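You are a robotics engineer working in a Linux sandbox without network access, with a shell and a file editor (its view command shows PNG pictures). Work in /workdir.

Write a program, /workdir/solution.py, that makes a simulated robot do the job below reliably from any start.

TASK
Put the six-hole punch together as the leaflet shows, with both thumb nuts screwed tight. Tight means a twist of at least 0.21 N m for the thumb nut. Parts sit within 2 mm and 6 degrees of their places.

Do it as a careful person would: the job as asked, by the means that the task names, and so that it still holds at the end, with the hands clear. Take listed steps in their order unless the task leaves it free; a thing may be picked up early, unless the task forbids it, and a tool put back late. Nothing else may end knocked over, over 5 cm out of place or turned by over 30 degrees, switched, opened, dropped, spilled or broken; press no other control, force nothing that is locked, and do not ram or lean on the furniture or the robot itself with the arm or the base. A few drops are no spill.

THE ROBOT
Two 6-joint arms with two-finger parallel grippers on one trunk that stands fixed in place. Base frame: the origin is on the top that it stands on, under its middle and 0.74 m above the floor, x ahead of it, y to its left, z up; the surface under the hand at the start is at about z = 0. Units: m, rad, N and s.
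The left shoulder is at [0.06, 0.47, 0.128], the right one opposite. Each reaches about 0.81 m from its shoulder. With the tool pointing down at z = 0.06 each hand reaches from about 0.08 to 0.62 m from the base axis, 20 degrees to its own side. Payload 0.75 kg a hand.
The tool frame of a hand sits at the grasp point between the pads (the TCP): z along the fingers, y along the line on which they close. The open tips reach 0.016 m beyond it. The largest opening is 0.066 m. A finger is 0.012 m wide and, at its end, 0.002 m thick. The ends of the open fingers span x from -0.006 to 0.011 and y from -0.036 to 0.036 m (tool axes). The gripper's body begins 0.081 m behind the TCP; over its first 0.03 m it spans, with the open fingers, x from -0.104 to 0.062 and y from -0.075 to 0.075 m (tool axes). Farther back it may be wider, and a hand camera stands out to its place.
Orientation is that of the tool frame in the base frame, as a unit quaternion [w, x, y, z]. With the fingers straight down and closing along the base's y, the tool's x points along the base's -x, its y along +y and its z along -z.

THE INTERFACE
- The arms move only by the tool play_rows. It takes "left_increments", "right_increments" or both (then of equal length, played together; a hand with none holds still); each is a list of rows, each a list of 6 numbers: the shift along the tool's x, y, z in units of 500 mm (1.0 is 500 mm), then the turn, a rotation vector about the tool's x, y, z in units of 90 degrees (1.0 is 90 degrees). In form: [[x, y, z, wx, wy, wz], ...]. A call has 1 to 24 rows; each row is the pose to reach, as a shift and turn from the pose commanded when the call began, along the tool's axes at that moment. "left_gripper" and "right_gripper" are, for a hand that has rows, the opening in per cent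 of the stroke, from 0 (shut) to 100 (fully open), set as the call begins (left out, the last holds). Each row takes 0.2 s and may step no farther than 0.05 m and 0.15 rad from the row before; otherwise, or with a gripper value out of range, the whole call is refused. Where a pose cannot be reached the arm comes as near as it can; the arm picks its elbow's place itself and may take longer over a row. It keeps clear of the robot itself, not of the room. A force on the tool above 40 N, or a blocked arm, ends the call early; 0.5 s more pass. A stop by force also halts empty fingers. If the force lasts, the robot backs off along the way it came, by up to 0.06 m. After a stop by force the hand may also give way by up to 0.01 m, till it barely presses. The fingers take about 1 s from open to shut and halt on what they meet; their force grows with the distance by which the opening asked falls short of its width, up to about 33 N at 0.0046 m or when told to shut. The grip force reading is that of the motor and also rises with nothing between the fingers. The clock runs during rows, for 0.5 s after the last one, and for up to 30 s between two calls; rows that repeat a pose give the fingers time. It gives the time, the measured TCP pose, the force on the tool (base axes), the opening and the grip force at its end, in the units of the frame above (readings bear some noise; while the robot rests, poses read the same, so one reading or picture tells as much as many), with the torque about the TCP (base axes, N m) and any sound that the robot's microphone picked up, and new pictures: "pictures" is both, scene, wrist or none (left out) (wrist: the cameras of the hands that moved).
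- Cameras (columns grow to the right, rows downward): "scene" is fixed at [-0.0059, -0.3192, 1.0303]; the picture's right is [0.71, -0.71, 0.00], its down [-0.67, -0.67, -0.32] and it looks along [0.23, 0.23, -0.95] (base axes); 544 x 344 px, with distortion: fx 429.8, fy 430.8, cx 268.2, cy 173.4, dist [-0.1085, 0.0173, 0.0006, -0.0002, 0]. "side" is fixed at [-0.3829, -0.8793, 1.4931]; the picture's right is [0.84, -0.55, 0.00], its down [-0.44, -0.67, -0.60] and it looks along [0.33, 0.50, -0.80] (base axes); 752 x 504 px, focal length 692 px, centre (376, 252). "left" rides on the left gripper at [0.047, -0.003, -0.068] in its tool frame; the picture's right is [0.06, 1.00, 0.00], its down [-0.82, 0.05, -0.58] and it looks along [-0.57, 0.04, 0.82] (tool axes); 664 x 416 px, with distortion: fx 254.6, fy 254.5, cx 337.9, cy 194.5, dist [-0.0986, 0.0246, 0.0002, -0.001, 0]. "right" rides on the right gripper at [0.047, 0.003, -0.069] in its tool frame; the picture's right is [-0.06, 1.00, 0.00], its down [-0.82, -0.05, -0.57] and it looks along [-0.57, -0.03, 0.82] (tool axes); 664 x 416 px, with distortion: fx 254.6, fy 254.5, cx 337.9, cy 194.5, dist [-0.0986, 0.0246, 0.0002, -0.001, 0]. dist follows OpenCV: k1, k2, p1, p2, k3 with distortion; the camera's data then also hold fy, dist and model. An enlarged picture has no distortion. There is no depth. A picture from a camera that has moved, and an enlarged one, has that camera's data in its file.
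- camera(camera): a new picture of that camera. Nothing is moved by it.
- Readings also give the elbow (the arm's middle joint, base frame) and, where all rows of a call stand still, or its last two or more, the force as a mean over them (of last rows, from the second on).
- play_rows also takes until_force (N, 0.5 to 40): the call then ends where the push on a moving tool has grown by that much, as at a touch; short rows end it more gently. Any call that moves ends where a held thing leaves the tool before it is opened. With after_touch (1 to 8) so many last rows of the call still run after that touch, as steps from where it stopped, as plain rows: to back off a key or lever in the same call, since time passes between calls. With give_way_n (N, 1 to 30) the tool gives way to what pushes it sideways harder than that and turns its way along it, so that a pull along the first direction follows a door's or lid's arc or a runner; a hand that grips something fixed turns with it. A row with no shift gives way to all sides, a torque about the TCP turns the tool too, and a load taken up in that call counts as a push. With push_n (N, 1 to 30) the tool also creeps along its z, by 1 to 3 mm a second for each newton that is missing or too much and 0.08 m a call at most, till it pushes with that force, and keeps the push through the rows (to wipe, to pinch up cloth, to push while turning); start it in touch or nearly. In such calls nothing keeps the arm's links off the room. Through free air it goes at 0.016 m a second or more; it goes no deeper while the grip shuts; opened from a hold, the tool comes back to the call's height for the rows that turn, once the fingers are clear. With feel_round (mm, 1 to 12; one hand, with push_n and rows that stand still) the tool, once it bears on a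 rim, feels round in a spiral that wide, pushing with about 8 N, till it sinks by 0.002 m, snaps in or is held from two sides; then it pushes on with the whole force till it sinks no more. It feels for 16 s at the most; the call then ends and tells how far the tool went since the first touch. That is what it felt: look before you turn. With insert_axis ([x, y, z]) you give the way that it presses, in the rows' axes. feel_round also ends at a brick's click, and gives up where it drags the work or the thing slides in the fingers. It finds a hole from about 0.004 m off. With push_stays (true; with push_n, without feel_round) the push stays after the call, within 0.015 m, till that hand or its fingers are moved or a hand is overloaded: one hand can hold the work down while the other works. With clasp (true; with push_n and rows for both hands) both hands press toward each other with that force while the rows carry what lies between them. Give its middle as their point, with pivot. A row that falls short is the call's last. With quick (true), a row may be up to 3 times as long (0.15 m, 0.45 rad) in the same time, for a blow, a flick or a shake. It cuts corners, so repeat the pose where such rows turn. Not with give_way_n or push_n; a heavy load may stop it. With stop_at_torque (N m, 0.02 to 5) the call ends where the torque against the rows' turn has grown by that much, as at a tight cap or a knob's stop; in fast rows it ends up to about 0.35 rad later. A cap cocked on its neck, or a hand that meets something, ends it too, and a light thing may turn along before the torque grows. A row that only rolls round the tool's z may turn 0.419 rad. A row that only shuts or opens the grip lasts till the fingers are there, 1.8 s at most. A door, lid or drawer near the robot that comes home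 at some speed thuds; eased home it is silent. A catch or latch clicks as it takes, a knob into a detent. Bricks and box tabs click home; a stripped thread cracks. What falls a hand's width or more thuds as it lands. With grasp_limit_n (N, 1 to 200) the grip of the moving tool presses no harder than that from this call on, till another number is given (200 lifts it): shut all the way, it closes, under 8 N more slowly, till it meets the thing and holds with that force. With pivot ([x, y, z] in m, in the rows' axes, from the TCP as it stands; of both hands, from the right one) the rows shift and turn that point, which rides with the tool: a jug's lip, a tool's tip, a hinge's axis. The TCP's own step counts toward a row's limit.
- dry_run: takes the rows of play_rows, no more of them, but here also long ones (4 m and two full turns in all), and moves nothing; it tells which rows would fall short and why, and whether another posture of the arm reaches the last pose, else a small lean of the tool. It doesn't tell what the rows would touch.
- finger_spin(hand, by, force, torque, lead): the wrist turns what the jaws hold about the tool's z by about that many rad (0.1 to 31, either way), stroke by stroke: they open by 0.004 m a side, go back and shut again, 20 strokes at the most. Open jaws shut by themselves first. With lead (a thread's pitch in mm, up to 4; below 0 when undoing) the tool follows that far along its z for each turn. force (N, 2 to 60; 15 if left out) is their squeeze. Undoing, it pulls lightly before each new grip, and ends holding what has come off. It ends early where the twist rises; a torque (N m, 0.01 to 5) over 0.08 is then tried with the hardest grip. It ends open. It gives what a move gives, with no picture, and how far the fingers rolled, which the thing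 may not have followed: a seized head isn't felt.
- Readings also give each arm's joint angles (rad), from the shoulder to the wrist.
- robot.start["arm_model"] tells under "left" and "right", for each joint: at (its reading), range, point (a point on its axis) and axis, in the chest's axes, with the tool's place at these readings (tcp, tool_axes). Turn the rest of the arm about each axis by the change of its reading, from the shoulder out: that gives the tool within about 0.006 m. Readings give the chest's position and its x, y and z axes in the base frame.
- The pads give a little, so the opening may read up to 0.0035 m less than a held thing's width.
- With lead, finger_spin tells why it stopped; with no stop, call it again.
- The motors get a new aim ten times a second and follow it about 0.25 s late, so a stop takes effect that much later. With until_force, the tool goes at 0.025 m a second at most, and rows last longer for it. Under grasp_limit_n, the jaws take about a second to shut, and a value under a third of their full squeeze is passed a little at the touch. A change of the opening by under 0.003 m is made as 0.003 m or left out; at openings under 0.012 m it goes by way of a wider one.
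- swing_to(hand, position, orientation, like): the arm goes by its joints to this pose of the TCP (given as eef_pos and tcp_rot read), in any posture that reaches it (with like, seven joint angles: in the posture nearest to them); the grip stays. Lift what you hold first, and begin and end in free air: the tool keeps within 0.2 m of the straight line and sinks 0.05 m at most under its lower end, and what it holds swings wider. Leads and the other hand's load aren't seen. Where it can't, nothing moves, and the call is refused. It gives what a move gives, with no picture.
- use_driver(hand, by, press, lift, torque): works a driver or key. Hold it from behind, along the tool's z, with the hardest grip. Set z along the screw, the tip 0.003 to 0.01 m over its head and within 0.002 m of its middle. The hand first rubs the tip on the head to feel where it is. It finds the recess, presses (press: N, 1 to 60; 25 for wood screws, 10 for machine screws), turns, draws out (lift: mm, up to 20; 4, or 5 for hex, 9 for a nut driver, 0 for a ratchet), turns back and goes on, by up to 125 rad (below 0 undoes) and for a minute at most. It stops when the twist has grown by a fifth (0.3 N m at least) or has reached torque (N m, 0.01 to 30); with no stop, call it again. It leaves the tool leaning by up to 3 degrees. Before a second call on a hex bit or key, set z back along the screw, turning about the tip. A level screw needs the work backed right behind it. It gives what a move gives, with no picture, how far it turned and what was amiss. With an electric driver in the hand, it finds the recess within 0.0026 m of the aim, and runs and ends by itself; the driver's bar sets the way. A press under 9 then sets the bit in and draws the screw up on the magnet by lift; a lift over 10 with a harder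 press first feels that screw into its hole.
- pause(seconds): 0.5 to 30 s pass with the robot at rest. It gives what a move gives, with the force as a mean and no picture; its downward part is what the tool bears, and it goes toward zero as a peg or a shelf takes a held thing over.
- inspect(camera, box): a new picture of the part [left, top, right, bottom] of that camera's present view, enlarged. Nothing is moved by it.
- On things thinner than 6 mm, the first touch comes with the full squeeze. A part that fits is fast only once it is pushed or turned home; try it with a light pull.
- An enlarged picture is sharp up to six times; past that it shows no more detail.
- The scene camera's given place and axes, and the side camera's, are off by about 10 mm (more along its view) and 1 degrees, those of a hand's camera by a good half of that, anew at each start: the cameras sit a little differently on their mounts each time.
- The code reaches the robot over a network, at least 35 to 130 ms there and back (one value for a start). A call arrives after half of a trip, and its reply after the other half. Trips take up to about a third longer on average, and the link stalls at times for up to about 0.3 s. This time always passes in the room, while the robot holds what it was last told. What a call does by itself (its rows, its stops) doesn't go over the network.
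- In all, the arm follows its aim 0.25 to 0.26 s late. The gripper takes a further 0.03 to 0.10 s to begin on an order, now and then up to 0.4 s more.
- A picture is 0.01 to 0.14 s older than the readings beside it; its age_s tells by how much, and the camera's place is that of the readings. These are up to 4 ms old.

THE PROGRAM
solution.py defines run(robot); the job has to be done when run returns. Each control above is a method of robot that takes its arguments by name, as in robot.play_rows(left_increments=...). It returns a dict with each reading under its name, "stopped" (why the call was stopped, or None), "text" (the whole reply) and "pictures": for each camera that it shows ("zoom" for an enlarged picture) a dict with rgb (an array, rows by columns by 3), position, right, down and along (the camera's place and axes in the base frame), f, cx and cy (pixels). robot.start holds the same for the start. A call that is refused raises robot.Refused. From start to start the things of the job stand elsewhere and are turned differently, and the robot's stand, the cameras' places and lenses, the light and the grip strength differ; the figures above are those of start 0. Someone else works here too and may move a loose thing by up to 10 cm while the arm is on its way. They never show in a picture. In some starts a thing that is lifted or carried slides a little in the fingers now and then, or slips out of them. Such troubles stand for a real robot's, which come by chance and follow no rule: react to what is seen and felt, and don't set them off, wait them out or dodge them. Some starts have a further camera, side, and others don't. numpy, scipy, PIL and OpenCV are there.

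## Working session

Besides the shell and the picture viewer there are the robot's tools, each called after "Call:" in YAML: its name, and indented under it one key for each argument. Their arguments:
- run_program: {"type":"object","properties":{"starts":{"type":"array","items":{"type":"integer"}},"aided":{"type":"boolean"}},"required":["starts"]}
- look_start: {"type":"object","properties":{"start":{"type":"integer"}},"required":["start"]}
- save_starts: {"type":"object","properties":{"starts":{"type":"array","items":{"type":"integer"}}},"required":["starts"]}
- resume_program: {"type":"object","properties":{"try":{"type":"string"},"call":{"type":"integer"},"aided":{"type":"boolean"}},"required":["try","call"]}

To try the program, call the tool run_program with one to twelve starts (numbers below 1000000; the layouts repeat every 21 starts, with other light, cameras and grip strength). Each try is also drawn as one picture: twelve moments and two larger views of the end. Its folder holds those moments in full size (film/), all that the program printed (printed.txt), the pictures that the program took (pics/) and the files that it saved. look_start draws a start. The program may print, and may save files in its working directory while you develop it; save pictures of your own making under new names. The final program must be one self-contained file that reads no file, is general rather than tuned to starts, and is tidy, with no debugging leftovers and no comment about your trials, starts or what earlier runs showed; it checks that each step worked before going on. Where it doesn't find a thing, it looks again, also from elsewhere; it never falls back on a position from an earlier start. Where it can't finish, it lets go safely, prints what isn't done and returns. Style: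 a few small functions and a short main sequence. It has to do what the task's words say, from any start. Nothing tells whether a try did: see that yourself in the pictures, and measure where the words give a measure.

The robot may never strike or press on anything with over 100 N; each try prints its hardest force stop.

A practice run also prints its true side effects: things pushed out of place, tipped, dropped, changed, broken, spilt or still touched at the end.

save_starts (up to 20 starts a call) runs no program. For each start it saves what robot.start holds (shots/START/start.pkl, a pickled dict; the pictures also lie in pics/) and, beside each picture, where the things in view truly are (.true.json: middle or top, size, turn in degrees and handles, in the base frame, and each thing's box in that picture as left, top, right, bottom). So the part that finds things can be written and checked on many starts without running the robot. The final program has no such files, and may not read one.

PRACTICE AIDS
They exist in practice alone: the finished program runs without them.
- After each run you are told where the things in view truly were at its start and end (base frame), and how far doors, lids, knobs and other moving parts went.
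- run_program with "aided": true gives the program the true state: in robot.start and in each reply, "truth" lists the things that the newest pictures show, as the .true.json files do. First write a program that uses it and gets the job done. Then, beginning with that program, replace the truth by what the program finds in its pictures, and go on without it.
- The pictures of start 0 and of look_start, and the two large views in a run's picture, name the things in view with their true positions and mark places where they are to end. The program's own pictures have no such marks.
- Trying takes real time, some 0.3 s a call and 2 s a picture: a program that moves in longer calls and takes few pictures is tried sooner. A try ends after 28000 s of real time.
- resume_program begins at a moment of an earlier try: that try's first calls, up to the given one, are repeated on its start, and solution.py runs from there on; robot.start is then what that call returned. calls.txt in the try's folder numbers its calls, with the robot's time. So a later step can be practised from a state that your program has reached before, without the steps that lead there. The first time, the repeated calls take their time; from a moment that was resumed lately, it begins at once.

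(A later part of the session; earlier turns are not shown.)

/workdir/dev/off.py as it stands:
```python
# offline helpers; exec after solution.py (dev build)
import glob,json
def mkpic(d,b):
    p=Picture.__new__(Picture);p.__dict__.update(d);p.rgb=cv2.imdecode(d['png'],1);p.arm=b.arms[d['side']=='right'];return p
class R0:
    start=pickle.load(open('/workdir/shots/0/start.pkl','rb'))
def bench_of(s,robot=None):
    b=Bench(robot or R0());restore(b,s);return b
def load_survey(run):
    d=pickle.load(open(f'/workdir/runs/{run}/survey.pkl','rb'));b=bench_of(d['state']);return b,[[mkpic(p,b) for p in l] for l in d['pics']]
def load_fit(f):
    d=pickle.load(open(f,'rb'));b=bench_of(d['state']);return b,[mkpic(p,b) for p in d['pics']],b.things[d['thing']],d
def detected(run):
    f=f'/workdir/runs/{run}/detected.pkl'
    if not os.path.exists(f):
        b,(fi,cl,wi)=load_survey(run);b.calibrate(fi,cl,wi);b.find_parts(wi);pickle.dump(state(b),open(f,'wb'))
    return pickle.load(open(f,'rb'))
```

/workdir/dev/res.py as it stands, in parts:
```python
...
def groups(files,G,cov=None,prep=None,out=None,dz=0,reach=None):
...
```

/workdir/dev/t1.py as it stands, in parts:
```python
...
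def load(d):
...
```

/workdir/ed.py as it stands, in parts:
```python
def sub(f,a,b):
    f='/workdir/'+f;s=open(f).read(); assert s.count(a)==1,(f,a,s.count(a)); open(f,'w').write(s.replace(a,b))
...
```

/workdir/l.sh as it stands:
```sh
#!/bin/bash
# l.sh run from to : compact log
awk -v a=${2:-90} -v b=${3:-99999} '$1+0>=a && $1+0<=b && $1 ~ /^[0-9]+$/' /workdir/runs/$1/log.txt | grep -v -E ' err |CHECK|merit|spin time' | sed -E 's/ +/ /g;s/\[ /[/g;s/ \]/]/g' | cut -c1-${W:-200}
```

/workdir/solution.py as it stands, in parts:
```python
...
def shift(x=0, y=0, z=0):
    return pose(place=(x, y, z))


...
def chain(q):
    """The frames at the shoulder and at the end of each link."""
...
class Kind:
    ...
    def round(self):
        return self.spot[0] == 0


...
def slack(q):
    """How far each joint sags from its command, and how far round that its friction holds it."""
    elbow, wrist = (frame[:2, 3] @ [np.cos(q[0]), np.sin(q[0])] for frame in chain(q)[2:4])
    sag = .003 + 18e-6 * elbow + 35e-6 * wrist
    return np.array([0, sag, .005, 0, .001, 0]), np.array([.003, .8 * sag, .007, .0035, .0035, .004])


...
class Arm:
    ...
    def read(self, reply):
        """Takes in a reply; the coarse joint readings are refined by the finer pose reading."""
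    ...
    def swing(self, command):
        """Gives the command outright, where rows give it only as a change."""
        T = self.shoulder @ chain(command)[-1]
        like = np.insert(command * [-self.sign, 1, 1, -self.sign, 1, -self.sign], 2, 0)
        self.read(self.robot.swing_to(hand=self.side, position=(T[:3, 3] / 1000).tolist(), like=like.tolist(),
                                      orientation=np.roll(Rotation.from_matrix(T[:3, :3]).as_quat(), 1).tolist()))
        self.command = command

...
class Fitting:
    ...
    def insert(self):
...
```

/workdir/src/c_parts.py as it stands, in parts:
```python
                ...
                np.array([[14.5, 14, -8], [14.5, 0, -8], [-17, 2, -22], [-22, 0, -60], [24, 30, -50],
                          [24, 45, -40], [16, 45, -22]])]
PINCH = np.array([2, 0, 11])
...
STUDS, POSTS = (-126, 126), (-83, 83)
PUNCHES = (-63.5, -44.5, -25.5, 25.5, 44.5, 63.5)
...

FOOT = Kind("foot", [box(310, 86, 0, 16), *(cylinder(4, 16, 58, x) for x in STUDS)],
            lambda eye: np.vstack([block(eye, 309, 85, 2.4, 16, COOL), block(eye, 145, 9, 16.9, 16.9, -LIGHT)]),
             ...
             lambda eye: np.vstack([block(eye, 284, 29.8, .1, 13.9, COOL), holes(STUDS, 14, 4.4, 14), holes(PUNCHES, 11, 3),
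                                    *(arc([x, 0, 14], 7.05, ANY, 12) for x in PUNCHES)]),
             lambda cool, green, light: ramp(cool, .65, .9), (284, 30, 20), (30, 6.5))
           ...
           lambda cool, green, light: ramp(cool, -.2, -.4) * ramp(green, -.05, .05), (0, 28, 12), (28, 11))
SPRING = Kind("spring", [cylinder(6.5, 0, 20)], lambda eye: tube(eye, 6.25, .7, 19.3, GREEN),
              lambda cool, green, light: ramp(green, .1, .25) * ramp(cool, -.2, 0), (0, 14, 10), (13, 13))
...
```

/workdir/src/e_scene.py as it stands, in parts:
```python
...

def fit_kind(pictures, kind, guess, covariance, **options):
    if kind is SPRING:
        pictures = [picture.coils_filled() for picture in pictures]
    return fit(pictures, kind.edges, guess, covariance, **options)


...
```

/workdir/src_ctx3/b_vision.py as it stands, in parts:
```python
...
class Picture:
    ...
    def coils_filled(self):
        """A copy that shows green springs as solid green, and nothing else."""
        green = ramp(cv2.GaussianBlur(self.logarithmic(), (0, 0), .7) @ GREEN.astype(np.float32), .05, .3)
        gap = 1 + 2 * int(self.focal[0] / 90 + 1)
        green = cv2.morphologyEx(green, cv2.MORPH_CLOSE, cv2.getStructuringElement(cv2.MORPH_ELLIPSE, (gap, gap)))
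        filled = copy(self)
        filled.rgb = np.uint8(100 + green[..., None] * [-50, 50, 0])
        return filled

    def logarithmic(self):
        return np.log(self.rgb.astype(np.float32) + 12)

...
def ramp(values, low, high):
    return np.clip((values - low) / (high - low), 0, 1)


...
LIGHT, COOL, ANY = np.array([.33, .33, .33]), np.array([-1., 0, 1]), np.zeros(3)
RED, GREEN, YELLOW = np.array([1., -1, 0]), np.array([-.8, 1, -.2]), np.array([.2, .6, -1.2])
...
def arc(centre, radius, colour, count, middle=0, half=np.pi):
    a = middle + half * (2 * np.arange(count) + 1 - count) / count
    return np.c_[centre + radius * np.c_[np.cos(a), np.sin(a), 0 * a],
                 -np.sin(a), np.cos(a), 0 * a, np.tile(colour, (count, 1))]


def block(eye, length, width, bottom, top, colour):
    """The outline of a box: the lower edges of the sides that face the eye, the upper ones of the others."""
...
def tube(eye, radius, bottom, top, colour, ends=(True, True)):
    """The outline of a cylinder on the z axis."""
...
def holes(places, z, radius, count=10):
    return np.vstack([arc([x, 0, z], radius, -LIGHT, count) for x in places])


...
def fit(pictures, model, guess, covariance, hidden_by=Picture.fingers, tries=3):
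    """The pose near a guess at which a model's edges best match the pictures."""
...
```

View /workdir/v/a.png

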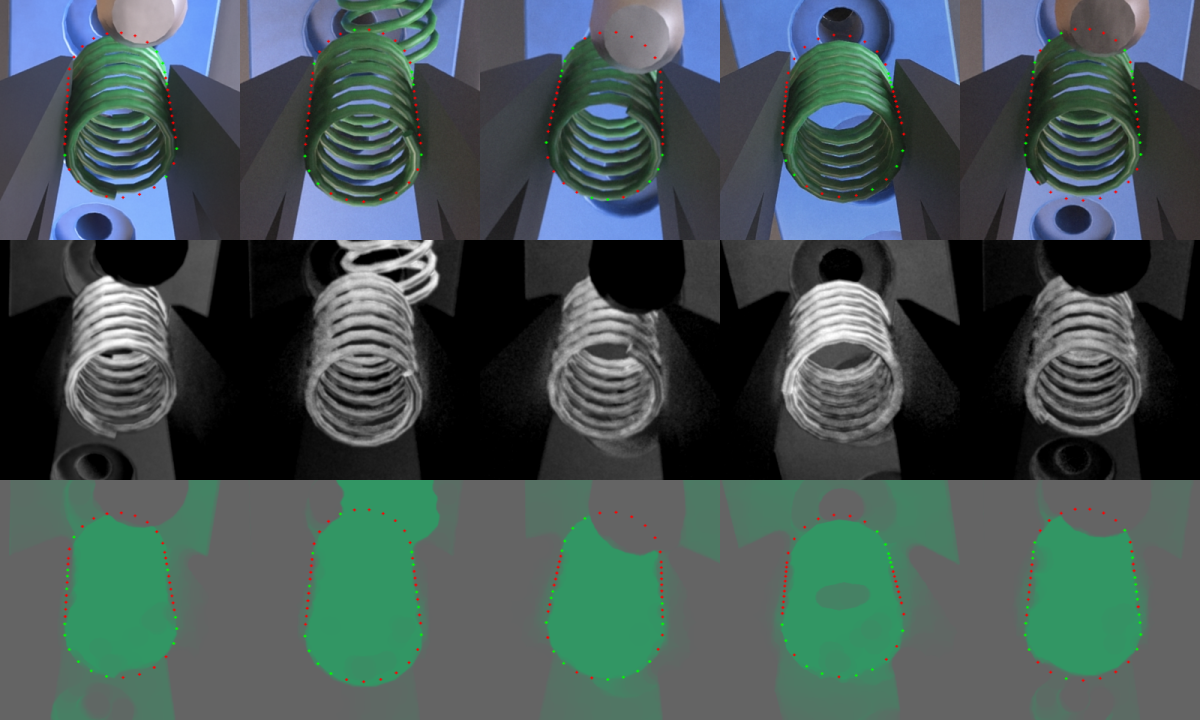

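```bash
cd /workdir; W=150 ./l.sh 012_start16 134 140;  W=150 ./l.sh 012_start16 189 189 | grep collar; W=170 ./l.sh 012_start16 237 490 | grep -v -E 'foot|die|guide|press|spring| pin|board|leaflet|collar|settle'; W=150 ./l.sh 012_start3 125 131;  W=150 ./l.sh 012_start3 188 188 | grep collar; cat runs/012_start16/calls.txt | sed -n '244,250p' | cut -c1-200
```

```text
 134 PLAN spacer collar right pick [81.7 -265.8 1. 90.] pitch 0 seat [-126. -15.] open 34 1s
 137 fit spacer collar q 0.0 [0. 0. 0. -0. 0. -0.]
 138 grip 34 34.6 0.0
 139 SETBACK the spacer collar is not where it was
 189 spacer collar [189 81 22]F91 [86 -205 1]76
 237 PLAN thumb nut left pick [273.1 361.6 -1.2 -45.] pitch 0 seat [126. -165.] open 40 1s
 240 fit thumb nut q 0.82 [-0.07 -0.01 0.76 -0.08 0.17 0.]
 247 grip 0 26.4 33.4
 248 ! play_rows stopped in row 11 (left hand): the held thing left the tool; the commanded pose is now the measured one ['stopped in row 11 (left hand): the held thing l
 250 grip 40 40.0 0.0
 251 SETBACK the left arm was stopped: stopped in row 11 (left hand): the held thing left the tool; the commanded pose is now the measured one
 308 thumb nut [273 360 0]91 [17 -123 0]90
 309 PLAN thumb nut left pick [273.2 360.5 -0.4 -75.] pitch 0 seat [126. 150.] open 40 0s
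 313 fit thumb nut q 0.83 [-0.51 -0.02 0.84 0.04 0.25 -0.]
 319 grip 0 26.2 33.0
 320 ! play_rows stopped in row 8 (left hand): the held thing left the tool; the commanded pose is now the measured one ['stopped in row 8 (left hand): the held thing lef
 322 grip 40 40.0 0.0
 323 SETBACK the left arm was stopped: stopped in row 8 (left hand): the held thing left the tool; the commanded pose is now the measured one
 373 thumb nut [276 362 -1]91 [17 -123 -1]90
 374 PLAN thumb nut left pick [276.1 361.8 -1.1 -45.] pitch 10 seat [126. -135.] open 40 0s
 377 fit thumb nut q 0.84 [-0.13 -0.2 1.01 -0.12 -0.07 0.]
 383 grip 0 26.2 32.9
 386 fit thumb nut q 0.86 [-0.19 -0.08 0.16 0.21 4.65 -0.]
 389 at [-0.2 0.2 55.6 -0.2 -12. 7.9] [1.4, 0.3, 0.0]
 390 at [-0.2 -0.1 52.1 -0.1 0.7 1.4] [0.6, -0.6, 3.1]
 391 grip 33 33.2 0.0
 393 fit thumb nut q 0.9 [-0.23 -0.04 0.91 -5.26 0.61 0.]
 394 TIGHTEN
 396 fit thumb nut q 0.89 [-0.77 0.3 0.15 -0.13 1.52 0.]
 396 nut [126.8 -0.3 50.6 180. -1.3 -0.6]
 397 before [125.7 -0.2 72.8 0.1 0.3 1.8] [-1.25 0.27 1.74 0. 1.12 0.33]
 398 ! finger_spin None ['fingers rolled: 7.557', 'strokes: 5']
 399 after [129.3 -1.7 59.8 -137.6 7.7 -12.3] [-1.25 0.28 1.77 0.02 1.07 2.72] 65.6 811.7 [0.07, -0.04, 0.04]
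 400 grip 38 37.6 0.0
 404 fit thumb nut q 0.88 [-0.96 0.21 -1.05 -0.09 1.26 -0.]
 404 nut [126.9 -0.2 49.2 180. -1.5 -0.5]
 407 before [125.8 -0.2 70.6 0.2 0.6 -0.9] [-1.25 0.27 1.74 0. 1.11 0.33]
 408 ! finger_spin the twist at the wrist rose to the torque asked for ['fingers rolled: 2.653', 'strokes: 5', 'stopped: the twist at the wrist rose to the torque asked f
 409 after [126.8 -0.6 51.5 -32.7 27.4 -4.8] [-1.26 0.31 1.75 0.02 1.08 0.88] 66.0 910.4 [0.12, -0.02, 0.04]
 410 grip 38 40.8 13.6
 411 ! play_rows stopped in row 9 (left hand): the held thing left the tool; the commanded pose is now the measured one ['stopped in row 9 (left hand): the held thing lef
 412 TIGHTEN FAILED the left arm was stopped: stopped in row 9 (left hand): the held thing left the tool; the commanded pose is now the measured one
 413 grip 38 37.6 0.1
 415 PLAN thumb nut right pick [16.7 -122.8 -0.7 15.] pitch 10 seat [-126. 15.] open 40 1s
 418 fit thumb nut q 0.8 [0.02 -0.28 0.36 -0.09 0.07 0.]
 428 grip 0 24.6 33.4
 431 fit thumb nut q 0.9 [1.19 -0.02 0.14 -0.48 8.21 -0.]
 441 grip 40 40.0 0.0
 442 SETBACK the thumb nut is not in the fingers
 489 thumb nut [190 81 49]F91
 489 SETBACK no thumb nut is to be seen
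 125 PLAN spacer collar left pick [-24.2 330.9 1.3 -120.] pitch 0 seat [126. -165.] open 34 1s
 128 fit spacer collar q 0.0 [0. 0. -0. 0. 0. 0.]
 129 grip 34 34.0 0.2
 130 SETBACK the spacer collar is not where it was
 188 spacer collar [-78 349 2]88 [16 -293 2]79
244 454.0 s play_rows
245 455.6 s play_rows
246 457.3 s play_rows
247 459.1 s play_rows
248 462.1 s play_rows
249 462.9 s swing_to
250 464.9 s play_rows
```

View /workdir/runs/012_start16/film.png

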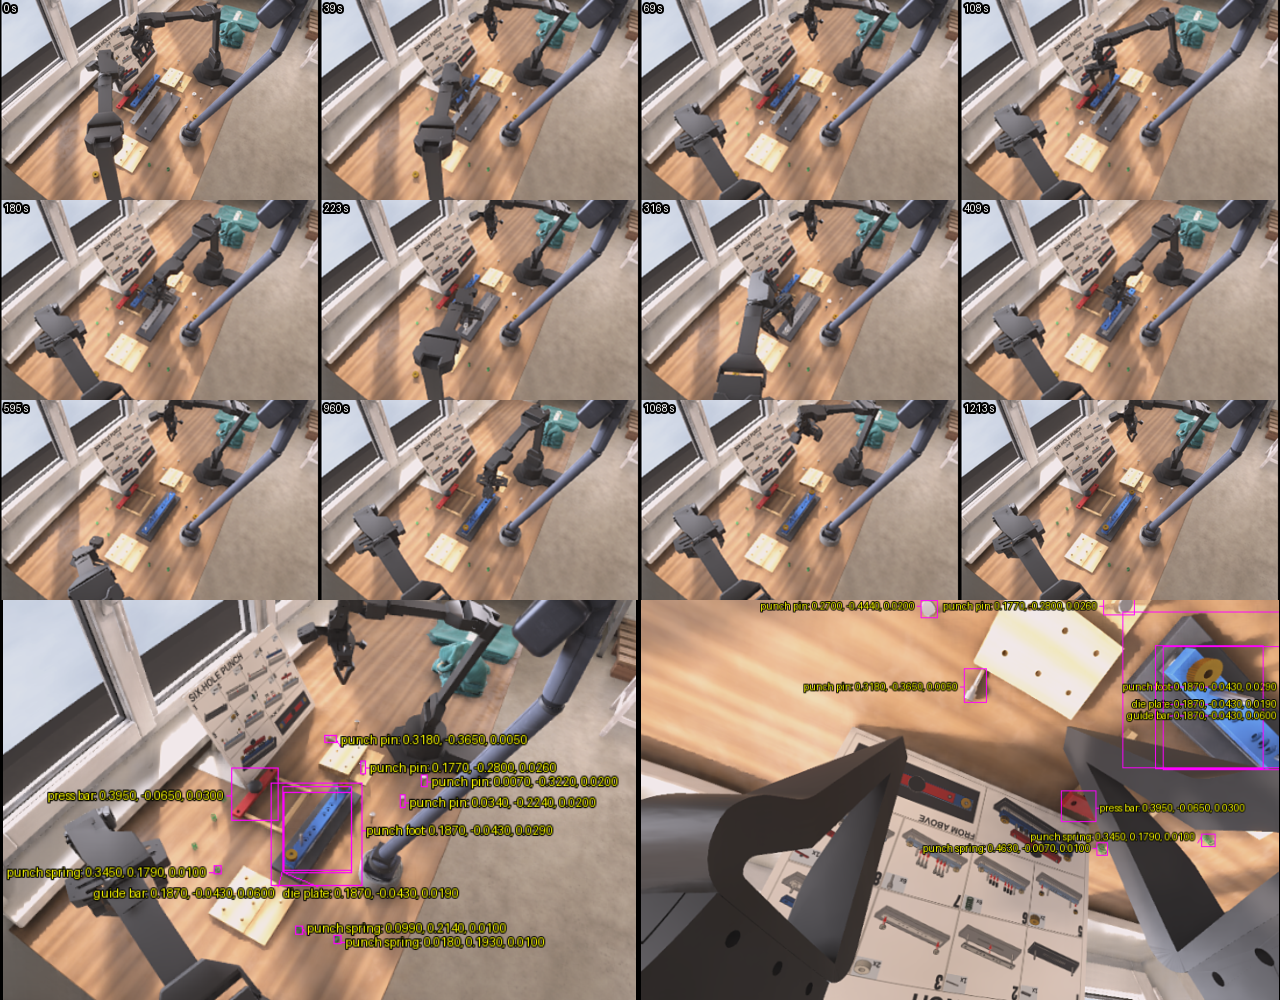

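```bash
cd /workdir; W=150 ./l.sh 012_start16 415 442; for s in 0 1 3 7 9 16; do echo -n "$s: "; grep -E ' grip 0 ' runs/012_start$s/log.txt | awk '{printf "%s ", $4}'; echo; done; W=150 ./l.sh 012_start7 638 653;  W=150 ./l.sh 012_start9 518 528; W=250 ./l.sh 012_start1 588 604
```

```text
 415 PLAN thumb nut right pick [16.7 -122.8 -0.7 15.] pitch 10 seat [-126. 15.] open 40 1s
 418 fit thumb nut q 0.8 [0.02 -0.28 0.36 -0.09 0.07 0.]
 427 settle 7 [-5.28 -0.6 -0.71] [19. 73. 18.]
 428 grip 0 24.6 33.4
 431 fit thumb nut q 0.9 [1.19 -0.02 0.14 -0.48 8.21 -0.]
 431 fit foot q 0.67 [0.62 -0.71 0.49 0.12 -0.36 -0.28]
 439 settle 7 [-0.07 0.58 0.01] [20. 25. 19.]
 441 grip 40 40.0 0.0
 442 SETBACK the thumb nut is not in the fingers
0: 29.7 20.5 19.5 29.7 26.7 26.7 11.6 11.6 10.9 10.9 11.6 10.9 10.9 
1: 29.8 20.6 19.9 29.8 26.5 26.5 11.7 11.6 11.1 11.1 11.1 11.2 11.6 11.1 
3: 29.5 20.2 19.3 30.0 26.7 26.9 11.1 11.1 11.6 11.1 11.6 11.6 11.1 11.1 11.1 12.6 12.5 12.5 12.5 12.6 12.5 39.1 39.1 
7: 29.8 19.5 20.8 29.8 26.9 26.9 11.0 11.0 11.7 0.0 11.0 
9: 29.7 20.0 20.0 29.7 26.5 26.2 11.0 15.0 11.0 11.0 11.0 11.0 
16: 29.6 20.8 19.8 29.6 26.4 26.2 26.2 24.6 
 638 PLAN spring left pick [174.1 435. 0.2 -15.] pitch 20 seat [-25.5 0.] open 25 1s
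 640 fit spring q 0.83 [0.12 -0.28 -0.94 -0.06 -0.76 0.]
 649 settle 7 [0.31 -0.29 39.49] [-2. -2. -3.]
 650 grip 0 0.0 23.7
 651 grip 25 25.0 0.0
 652 SETBACK the spring is not in the fingers
 518 PLAN spring left pick [205.6 8.6 51.3 -110.] pitch 55 seat [-63.5 -45.] open 25 0s
 521 fit spring q 0.41 [-0.62 9.08 1.35 20.33 2.38 -0.03]
 524 settle 1 [-0.09 0.72 0.2] [-2. -1. -3.]
 525 grip 0 15.0 30.1
 526 grip 25 25.0 0.0
 527 SETBACK the spring is not in the fingers
 588 PLAN spring left pick [145.7 -36.7 49.8 -150.5] pitch 55 seat [63.5 135.] open 25 0s
 592 fit spring q 0.82 [-0.61 -0.31 -1.24 -17.87 1.18 -0.]
 600 ! play_rows stopped in row 4 (left hand): the force on the tool passed its limit at 40 N (the readings are from after the stop); the commanded pose is now the measured one ['stopped in row 4 (left hand): the force on the tool passed its limit at
 602 grip 25 24.7 0.0
 603 SETBACK the left arm was stopped: stopped in row 4 (left hand): the force on the tool passed its limit at 40 N (the readings are from after the stop); the commanded pose is now the measured one
```

```bash
cd /workdir; W=150 ./l.sh 012_start3 833 990 | grep -v -E 'grip (19|26)' | head -75
```

```text
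 833 PLAN pin right pick [-40.3 -306.1 0.5 60.] pitch 10 seat [-63.5 -30.] open 26 1s
 836 fit pin q 0.54 [-0.04 -0.67 0.98 -2.03 -0.09 0.]
 841 settle 3 [0.08 0.7 -0.49] [7. 3. 5.]
 842 grip 0 12.6 33.0
 847 fit pin q 0.67 [0.22 -0.03 0.01 -1.11 -2.95 0.]
 847 fit guide bar q 0.7 [-0.55 -1.05 -0.92 -0.38 -0.7 -1.15]
 850 settle 2 [-0.13 0.31 0.1] [-4. -2. 1.]
 851 at [1.4 0.4 12.9 0.1 7. 0.1] [-0.6, -2.3, -0.1]
 853 at [0.5 0.5 8.5 -0.1 7.5 1.5] [0.0, -2.7, -1.6]
 854 at [0.9 0.6 2.9 0.1 6.5 3.1] [-0.9, -1.5, -0.5]
 857 fit pin q 0.57 [-1.51 0.77 2.23 9.78 43.36 0.]
 858 PLAN pin right pick [253.7 -387.9 0.2 30.] pitch 0 seat [-44.5 15.] open 26 1s
 860 fit pin q 0.62 [0.47 -0.14 -0.04 -0.46 -1.29 0.]
 862 settle 0 [0.25 0.17 0.95] [2. -3. 0.]
 863 grip 0 12.5 32.7
 867 fit pin q 0.7 [-0.07 -0.27 0.21 -7.68 -0.2 -0.]
 867 fit guide bar q 0.83 [-0.36 1.04 0.77 0.02 0.4 1.72]
 875 settle 7 [-0.05 -0.05 0.08] [-6. -0. 1.]
 876 at [-0.2 -0.3 7.3 0. -12.6 1.1] [1.0, 1.7, 0.0]
 877 at [0.5 -0.3 1.7 0.3 1.4 1.5] [-1.1, -1.5, -0.5]
 880 fit pin q 0.66 [0.31 -0.48 0.19 -4.02 6.15 -0.01]
 881 PLAN pin right pick [340.9 -291.6 1.5 165.] pitch 10 seat [-25.5 0.] open 26 1s
 883 fit pin q 0.51 [-0.69 0.67 -1.69 -0.15 -0.93 0.]
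 888 settle 3 [0.17 -0.04 0.41] [-1. -7. -4.]
 889 grip 0 12.5 32.8
 893 fit pin q 0.73 [0.32 -0.06 0.21 -0.83 -12.34 0.]
 893 fit guide bar q 0.83 [0. -0.25 0.7 -0.04 0.28 0.62]
 898 settle 4 [0.16 0.21 0.1] [-7. 3. -4.]
 899 at [0.2 0. 7.5 -0.2 -12.9 2.3] [0.0, -1.4, 0.0]
 900 at [0.8 0. 1.1 0. 1.5 0.1] [-0.4, -0.7, 0.6]
 903 fit pin q 0.56 [0.82 0.35 -0.03 13.45 7.2 0.]
 904 PLAN pin right pick [256.3 -444.1 -0.5 15.] pitch 0 seat [63.5 0.] open 26 0s
 906 fit pin q 0.66 [0.46 0.72 0.33 4.84 -1.18 -0.]
 908 settle 0 [0.52 -0.04 0.9] [2. -6. -2.]
 909 grip 0 12.5 33.1
 913 fit pin q 0.68 [0.62 -0.1 0.58 -2.87 -10.51 0.]
 913 fit guide bar q 0.75 [-0. 0.47 0.66 -0.05 -0.35 1.38]
 921 settle 7 [-0.41 0.51 0.04] [-5. -7. 4.]
 922 at [0.1 -0.1 7.1 0.2 -10.5 -8.6] [-0.4, -1.6, -0.5]
 923 at [0.8 0.1 1. 0.2 6.4 -1.2] [1.0, 5.4, 6.9]
 926 fit pin q 0.65 [0.34 0.3 0.4 7.37 10.34 -0.01]
 927 PLAN pin right pick [100.7 -206.6 5.6 -45.] pitch 0 seat [44.5 0.] open 26 1s
 930 fit pin q 0.61 [0.4 -0.26 0.83 -1.19 -0.95 -0.]
 933 settle 1 [0.79 0.39 0.25] [5. 0. -1.]
 934 grip 0 12.6 33.2
 939 fit pin q 0.78 [0.04 0.14 0.59 4.26 -10.81 -0.]
 939 fit guide bar q 0.76 [-0. 0.06 0.65 -0.04 -0.24 -0.85]
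 941 settle 1 [-0.18 0.16 0.1] [-10. -1. -0.]
 942 at [0. 0.5 7.6 -0.1 -15.1 -1.1] [-0.4, -1.2, -0.6]
 943 at [0. -0.3 1.4 -0.1 5.9 1.2] [-0.8, 0.3, -0.4]
 946 fit pin q 0.67 [-0.14 -0.42 0.2 -0.92 2.08 -0.]
 947 PLAN pin right pick [-9.8 -203.6 0.5 120.] pitch 0 seat [25.5 15.] open 26 1s
 949 fit pin q 0.59 [-0.6 0. 0.98 -0.58 2.26 0.]
 951 settle 0 [0.79 -0.61 0.93] [4. -2. 2.]
 952 grip 0 12.5 33.2
 957 fit pin q 0.64 [0.07 0.12 0.23 3.33 -1.42 -0.]
 957 fit guide bar q 0.78 [0. -0.41 0.79 0.06 -0.01 0.39]
 963 settle 5 [-0.18 0.25 0.06] [-6. -3. 9.]
 964 at [0.5 -0.3 10.8 0.5 -6.3 -3.9] [0.1, -3.1, 1.4]
 966 at [-0.8 0.9 8. 0.2 -1.2 -2.6] [-0.4, -3.8, -1.4]
 967 at [-0.4 0.4 1.3 0. 1.6 -0.7] [-0.4, -4.1, -0.6]
 970 fit pin q 0.62 [0.14 -0.22 0.11 -11.99 -4.39 0.]
 971 PLAN press bar left pick [340.3 25.1 12. -87.4] pitch 0 seat [0. 180.] open 52 0s
 974 fit press bar q 0.75 [-0.31 0.1 0.04 0.02 2.22 -0.09]
 976 settle 0 [-0.32 -0.56 -0.35] [-0. 0. 2.]
 977 grip 0 39.1 32.9
 980 fit press bar q 0.72 [-0.18 -0.05 0.08 -0.35 -5.11 1.5]
 980 fit guide bar q 0.0 [-0. -0. 0. 0. 0. 0.]
 984 settle 1 [0.13 -0.54 0.02] [8. 4. -0.]
 986 grip 52 52.1 0.0
 987 SETBACK the guide bar is not where it was
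```

```bash
cd /workdir; cat > dev/mv.py <<'EOF'
# mv.py run from to : commanded vs reached
exec(open('/workdir/solution.py').read());exec(open('/workdir/dev/off.py').read())
def moves(run):
    with open(f'/workdir/runs/{run}/moves.pkl','rb') as f:
        while 1:
            try: yield pickle.load(f)
            except EOFError: return
if __name__=='__main__':
  for c,side,q0,c0,path,q,op,t in moves(sys.argv[1]):
    if int(sys.argv[2])<=c<=int(sys.argv[3]):
        S=shift(60,470*(1 if side=='left' else -1),128);T=S@chain(q)[-1]
        print(c,side[0],len(path),'cmd',path[-1],'q-c',((q-path[-1]-slack(q)[0])*1000).round(),'tcp',T[:3,3].round(1),'cmdz %.1f'%(S@chain(path[-1])[-1])[2,3],op)
EOF
python3 dev/mv.py 012_start7 639 651; python3 dev/mv.py 012_start16 416 440 | head -14; python3 dev/mv.py 012_start1 593 602; W=400 ./l.sh 012_start1 600 600; grep -h -E '^ *[0-9]+ +!' runs/012*/log.txt | grep -v finger_spin | sed -E 's/^ *[0-9]+ +//' | cut -c1-100 | sort | uniq -c
```

```text
639 l 21 cmd [-0.29 -0.33  2.57  0.    1.23 -0.03] q-c [ -6. -23. -18.  -1.  34.  -1.] tcp [184.9 431.5  63. ] cmdz 56.5 24.6
641 l 9 cmd [-0.3  -0.27  2.6   0.    1.14 -0.03] q-c [ -2. -81. -48.   1. 124.   1.] tcp [184.6 432.1  62. ] cmdz 37.4 24.6
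642 l 15 cmd [-0.3  -0.22  2.62  0.    1.07 -0.03] q-c [  -2. -131.  -67.    1.  195.    1.] tcp [184.4 432.2  61.9] cmdz 23.3 24.6
643 l 5 cmd [-0.3  -0.29  2.58  0.    1.2  -0.03] q-c [ -1. -57. -31.   0.  63.   0.] tcp [184.2 432.2  61.8] cmdz 46.9 24.6
644 l 5 cmd [-0.3  -0.29  2.58  0.    1.2  -0.03] q-c [ -1. -57. -30.  -0.  62.   0.] tcp [184.  432.2  61.5] cmdz 46.9 24.6
645 l 5 cmd [-0.3  -0.29  2.58  0.    1.2  -0.03] q-c [  0. -57. -30.  -0.  63.  -0.] tcp [183.9 432.3  61.5] cmdz 46.8 24.6
646 l 5 cmd [-0.3  -0.29  2.58  0.    1.2  -0.03] q-c [  0. -57. -30.  -0.  63.   0.] tcp [183.8 432.3  61.4] cmdz 46.8 24.6
647 l 6 cmd [-0.3  -0.29  2.58  0.    1.2  -0.03] q-c [ -0. -57. -30.   0.  63.   0.] tcp [183.7 432.4  61.3] cmdz 46.7 24.6
648 l 7 cmd [-0.3  -0.29  2.58  0.    1.2  -0.03] q-c [ -0. -57. -30.   0.  63.   0.] tcp [183.6 432.4  61.3] cmdz 46.7 24.6
649 l 7 cmd [-0.3  -0.29  2.58  0.    1.2  -0.03] q-c [  0. -57. -29.  -1.  63.   0.] tcp [183.5 432.4  61.2] cmdz 46.7 24.6
650 l 4 cmd [-0.3  -0.29  2.58  0.    1.2  -0.03] q-c [ -2. -56. -29.  -0.  63.   0.] tcp [183.3 432.2  61. ] cmdz 46.7 0.0
651 l 4 cmd [-0.3  -0.29  2.58  0.    1.2  -0.03] q-c [ -2. -57. -28.  -0.  62.   0.] tcp [183.1 432.3  60.9] cmdz 46.7 25.0
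416 l 20 cmd [-0.35 -0.35  1.84  0.    1.62  0.14] q-c [-1.  6.  4.  2. -8.  1.] tcp [305.2 382.1 248.3] cmdz 255.5 37.6
417 r 19 cmd [1.57 0.13 1.99 0.27 1.02 1.26] q-c [ -0.   7.  -1.  23.   2. -17.] tcp [  10.5 -117.9   55.3] cmdz 63.8 39.6
419 r 6 cmd [1.57 0.17 2.02 0.28 0.97 1.25] q-c [  3.   5.   4.  20.  -2. -12.] tcp [  10.6 -119.3   36.6] cmdz 46.1 39.6
420 r 7 cmd [1.57 0.2  2.03 0.29 0.92 1.24] q-c [  3.   3.   5.  23.  -4. -16.] tcp [  11. -119.   23.] cmdz 32.0 39.6
421 r 5 cmd [1.56 0.2  2.04 0.3  0.92 1.22] q-c [  4.   3.   1.  21.  -1. -18.] tcp [  10.3 -117.8   23.7] cmdz 31.6 39.6
422 r 5 cmd [1.56 0.2  2.04 0.32 0.92 1.2 ] q-c [  5.   2.   1.  19.  -3. -13.] tcp [  10.6 -117.4   23.7] cmdz 31.5 39.6
423 r 5 cmd [1.55 0.2  2.04 0.33 0.92 1.19] q-c [  3.   2.   4.  16.   1. -15.] tcp [  11.7 -119.4   22.9] cmdz 31.5 39.6
424 r 5 cmd [1.55 0.2  2.04 0.34 0.92 1.18] q-c [  7.   2.   2.  15.  -1. -12.] tcp [  11.  -118.1   23.9] cmdz 31.6 39.6
425 r 5 cmd [1.54 0.2  2.05 0.35 0.91 1.16] q-c [  4.   1.   1.  17.  -5. -15.] tcp [  11.6 -116.9   24.2] cmdz 31.6 39.6
426 r 5 cmd [1.54 0.2  2.05 0.36 0.91 1.15] q-c [  7.   2.  -0.  13.  -1. -10.] tcp [  11.5 -117.2   24.1] cmdz 31.5 39.6
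427 r 5 cmd [1.54 0.2  2.05 0.36 0.91 1.14] q-c [  5.  -1.   3.  16.  -4. -14.] tcp [  11.8 -117.5   24.4] cmdz 31.5 39.6
428 r 4 cmd [1.54 0.2  2.05 0.36 0.91 1.14] q-c [  5.  -0.   2.  19.   3. -14.] tcp [  11.  -118.2   24.8] cmdz 31.5 24.6
429 r 12 cmd [1.54 0.13 2.01 0.36 1.01 1.16] q-c [  5.  11.   4.  20.  -3. -12.] tcp [   4.9 -119.7   53.3] cmdz 64.4 24.6
430 r 22 cmd [ 1.22  0.08  1.92 -0.02  1.32 -0.5 ] q-c [ 4.  6.  7. 13. -5. -5.] tcp [ 168.2 -172.2   88.7] cmdz 99.0 24.6
593 l 7 cmd [-1.15  0.55  1.38 -0.62  1.26  1.82] q-c [ 11. -27.   0.   9.  17.   4.] tcp [164.7 -17.1  82.4] cmdz 82.7 23.5
594 l 10 cmd [-1.15  0.57  1.39 -0.63  1.24  1.84] q-c [ 13. -19.  -4.   7.  23.   2.] tcp [165.1 -17.1  66. ] cmdz 68.8 23.099999999999998
595 l 5 cmd [-1.15  0.57  1.39 -0.62  1.25  1.84] q-c [ 11. -18.   1.   5.  10.   0.] tcp [165. -17.  66.] cmdz 70.6 23.5
596 l 5 cmd [-1.15  0.57  1.39 -0.62  1.25  1.84] q-c [ 9. -7. -3. 11. 11. -2.] tcp [165.1 -16.7  60.9] cmdz 70.7 23.8
597 l 5 cmd [-1.15  0.57  1.38 -0.62  1.25  1.84] q-c [11. -6.  0.  7.  9. -1.] tcp [165.3 -16.8  59.4] cmdz 70.0 24.299999999999997
598 l 5 cmd [-1.15  0.57  1.38 -0.61  1.26  1.84] q-c [11. -5. -2.  9. 11. -1.] tcp [165.4 -17.   59.4] cmdz 69.8 24.0
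599 l 5 cmd [-1.15  0.57  1.37 -0.61  1.26  1.84] q-c [10. -8.  2.  9.  6. -0.] tcp [165.5 -17.   59.4] cmdz 69.8 24.0
601 l 5 cmd [-1.15  0.57  1.37 -0.61  1.26  1.83] q-c [12. -6. -0.  6.  8.  5.] tcp [165.9 -17.3  59.2] cmdz 69.9 21.1
602 l 4 cmd [-1.14  0.57  1.37 -0.6   1.27  1.84] q-c [-0.  0. -1.  3.  2. -1.] tcp [165.8 -16.8  59.3] cmdz 72.5 24.7
 600 ! play_rows stopped in row 4 (left hand): the force on the tool passed its limit at 40 N (the readings are from after the stop); the commanded pose is now the measured one ['stopped in row 4 (left hand): the force on the tool passed its limit at 40 N (the readings are from after the stop); the commanded pose is now the measured one']
      1 ! play_rows stopped in row 11 (left hand): the held thing left the tool; the commanded pose is now t
      1 ! play_rows stopped in row 4 (left hand): the force on the tool passed its limit at 40 N (the readin
      1 ! play_rows stopped in row 6 (right hand): the held thing left the tool; the commanded pose is now t
      2 ! play_rows stopped in row 7 (left hand): the held thing left the tool; the commanded pose is now th
      1 ! play_rows stopped in row 7 (right hand): the held thing left the tool; the commanded pose is now t
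      1 ! play_rows stopped in row 8 (left hand): the held thing left the tool; the commanded pose is now th
      1 ! play_rows stopped in row 9 (left hand): the held thing left the tool; the commanded pose is now th
```

```bash
cd /workdir; grep -rh -E "fall short" runs/00[4-7]*/printed.txt runs/00[4-7]*/*.txt 2>/dev/null | cut -c1-600 | awk 'NR%7==1' | head -8; grep -n "dry_run" runs/007_start14/solution.py | head
```

```text
[0.0, -0.02, 0.05] {'stopped': None, 'text': "right hand would fall short: row 1 (row 1: the arm would meet the robot's body; short by 0.082 m and 0.0 rad; no clear posture reaches the last pose from here)", 'right hand would fall short': "row 1 (row 1: the arm would meet the robot's body; short by 0.082 m and 0.0 rad; no clear posture reaches the last pose from here)", 'pictures': {}}
126:        print(p, robot.dry_run(right_increments=[list(map(float, np.r_[R.cR.T @ (p - R.cp) / .5, 0, 0, 0]))]), file=out)
```

```bash
cd /workdir
cat > /tmp/e1.py <<'EOF'
import sys; sys.path.insert(0,'/workdir')
from ed import *
sub('src/b_vision.py','''        green = ramp(cv2.GaussianBlur(self.logarithmic(), (0, 0), .7) @ GREEN.astype(np.float32), .05, .3)
''','''        image = cv2.GaussianBlur(self.logarithmic(), (0, 0), .7)
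        green = ramp(image @ np.float32(GREEN) - .5 * np.maximum(image[..., 2] - image[..., 1], 0), .05, .3)
''')
sub('src/c_parts.py','[24, 45, -40], [16, 45, -22]])]','[24, 45, -40], [16, 45, -22], [0, 45, -62]])]')
sub('src/c_parts.py','tube(eye, 6.25, .7, 19.3, GREEN)','tube(eye, 6.21, .7, 19.3, GREEN)')
sub('src/c_parts.py','''*(arc([x, 0, 14], 7.05, ANY, 12) for x in PUNCHES)]),''','''*(arc([x, 0, 14], 7.05, ANY, 12) for x in PUNCHES), *(post_edges(eye, x) for x in POSTS)]),''')
sub('src/c_parts.py','''FOOT = Kind''','''def post_edges(eye, x):
    return np.vstack([tube(eye - X * x, 4, 20, 55, ANY, (False, False)), arc(Z * 59, 2.8, ANY, 12)]) + x * np.eye(9)[0]


FOOT = Kind''')
sub('src/e_scene.py','''def fit_kind(pictures, kind, guess, covariance, **options):''','''def fit_kind(pictures, kind, guess, covariance, model=None, **options):''')
sub('src/e_scene.py','fit(pictures, kind.edges, guess','fit(pictures, model or kind.edges, guess')
EOF
python3 /tmp/e1.py; python3 build.py; cat > /tmp/t.py <<'EOF'
exec(open('/workdir/solution.py').read());exec(open('/workdir/dev/off.py').read());exec(open('/workdir/dev/res.py').read())
F=[f for r in (0,1,3,7,9) for f in sorted(glob.glob(f'/workdir/runs/012_start{r}/fits/*_guide.pkl')) if pickle.load(open(f,'rb'))['quality']>.7 and not pickle.load(open(f,'rb'))['k']][::3][:12]
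GG={'block':lambda eye:block(eye,284,29.8,.1,13.9,COOL),'holes':lambda eye:holes(PUNCHES,11,3),'rims':lambda eye:np.vstack([arc([x,0,14],7.05,ANY,12) for x in PUNCHES]),
'side':lambda eye:np.vstack([tube(eye-X*x,4,20,55,ANY,(False,False))+x*np.eye(9)[0] for x in POSTS]),'disc':lambda eye:np.vstack([arc([x,0,59],2.8,ANY,12) for x in POSTS])}
groups(F,GG,out=1)
EOF
OMP_NUM_THREADS=1 python3 /tmp/t.py
```

```text
0 0161 q0.93 -0.02(100%) -0.01(100%) -0.10(100%)  0.01( 91%) -0.63( 37%) [-0.1 -0.1  0.1 -2.  -0.5] z12.8
0 0351 q0.89  0.04(100%) -0.06( 91%) -0.07( 90%)  0.05(100%) -0.08( 83%) [ 0.2  0.2  0.5  1.3 -1.6] z30.5
1 0182 q0.95  0.04(100%)  0.02(100%) -0.09( 97%) -0.04(100%)  0.82( 50%) [ 0.5 -0.1  0.2  4.5 -0.5] z30.4
1 0699 q0.92  0.04(100%) -0.06(100%) -0.19( 88%)  0.03( 94%) -0.02( 87%) [-0.6  0.2  0.3  2.6  0.2] z30.3
3 0263 q0.95  0.01( 98%) -0.06(100%) -0.09( 98%) -0.02(100%)  0.18( 71%) [-0.1 -0.2 -0.1 -1.5 -3.1] z30.8
3 0660 q0.89  0.00(100%) -0.02(100%) -0.12( 94%) -0.07(100%) -0.06( 80%) [0.2 0.1 0.6 0.3 0.5] z30.6
3 0866 q0.90  0.07(100%)      -           -      -0.08( 95%) -0.05(100%) [-0.2  1.1  0.5  0.6  0.2] z30.5
3 0938 q0.76  0.06(100%)      -           -           -           -      [-0.   0.1  0.6 -0.  -0.2] z30.6
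7 0202 q0.96 -0.01(100%)  0.08(100%) -0.07( 95%) -0.06(100%)      -      [ 0.3  0.2 -0.1  2.6 -1.3] z30.3
7 0724 q0.91  0.00(100%)  0.03(100%) -0.06( 96%) -0.04(100%)  0.28(100%) [ 0.8  0.1  0.2  0.  -0.4] z30.2
9 0166 q0.95  0.00( 98%) -0.04(100%) -0.15( 98%) -0.45(100%)      -      [-0.1 -0.2 -0.4 -1.2 -2.3] z-0.2
['block', 'holes', 'rims', 'side', 'disc']
```

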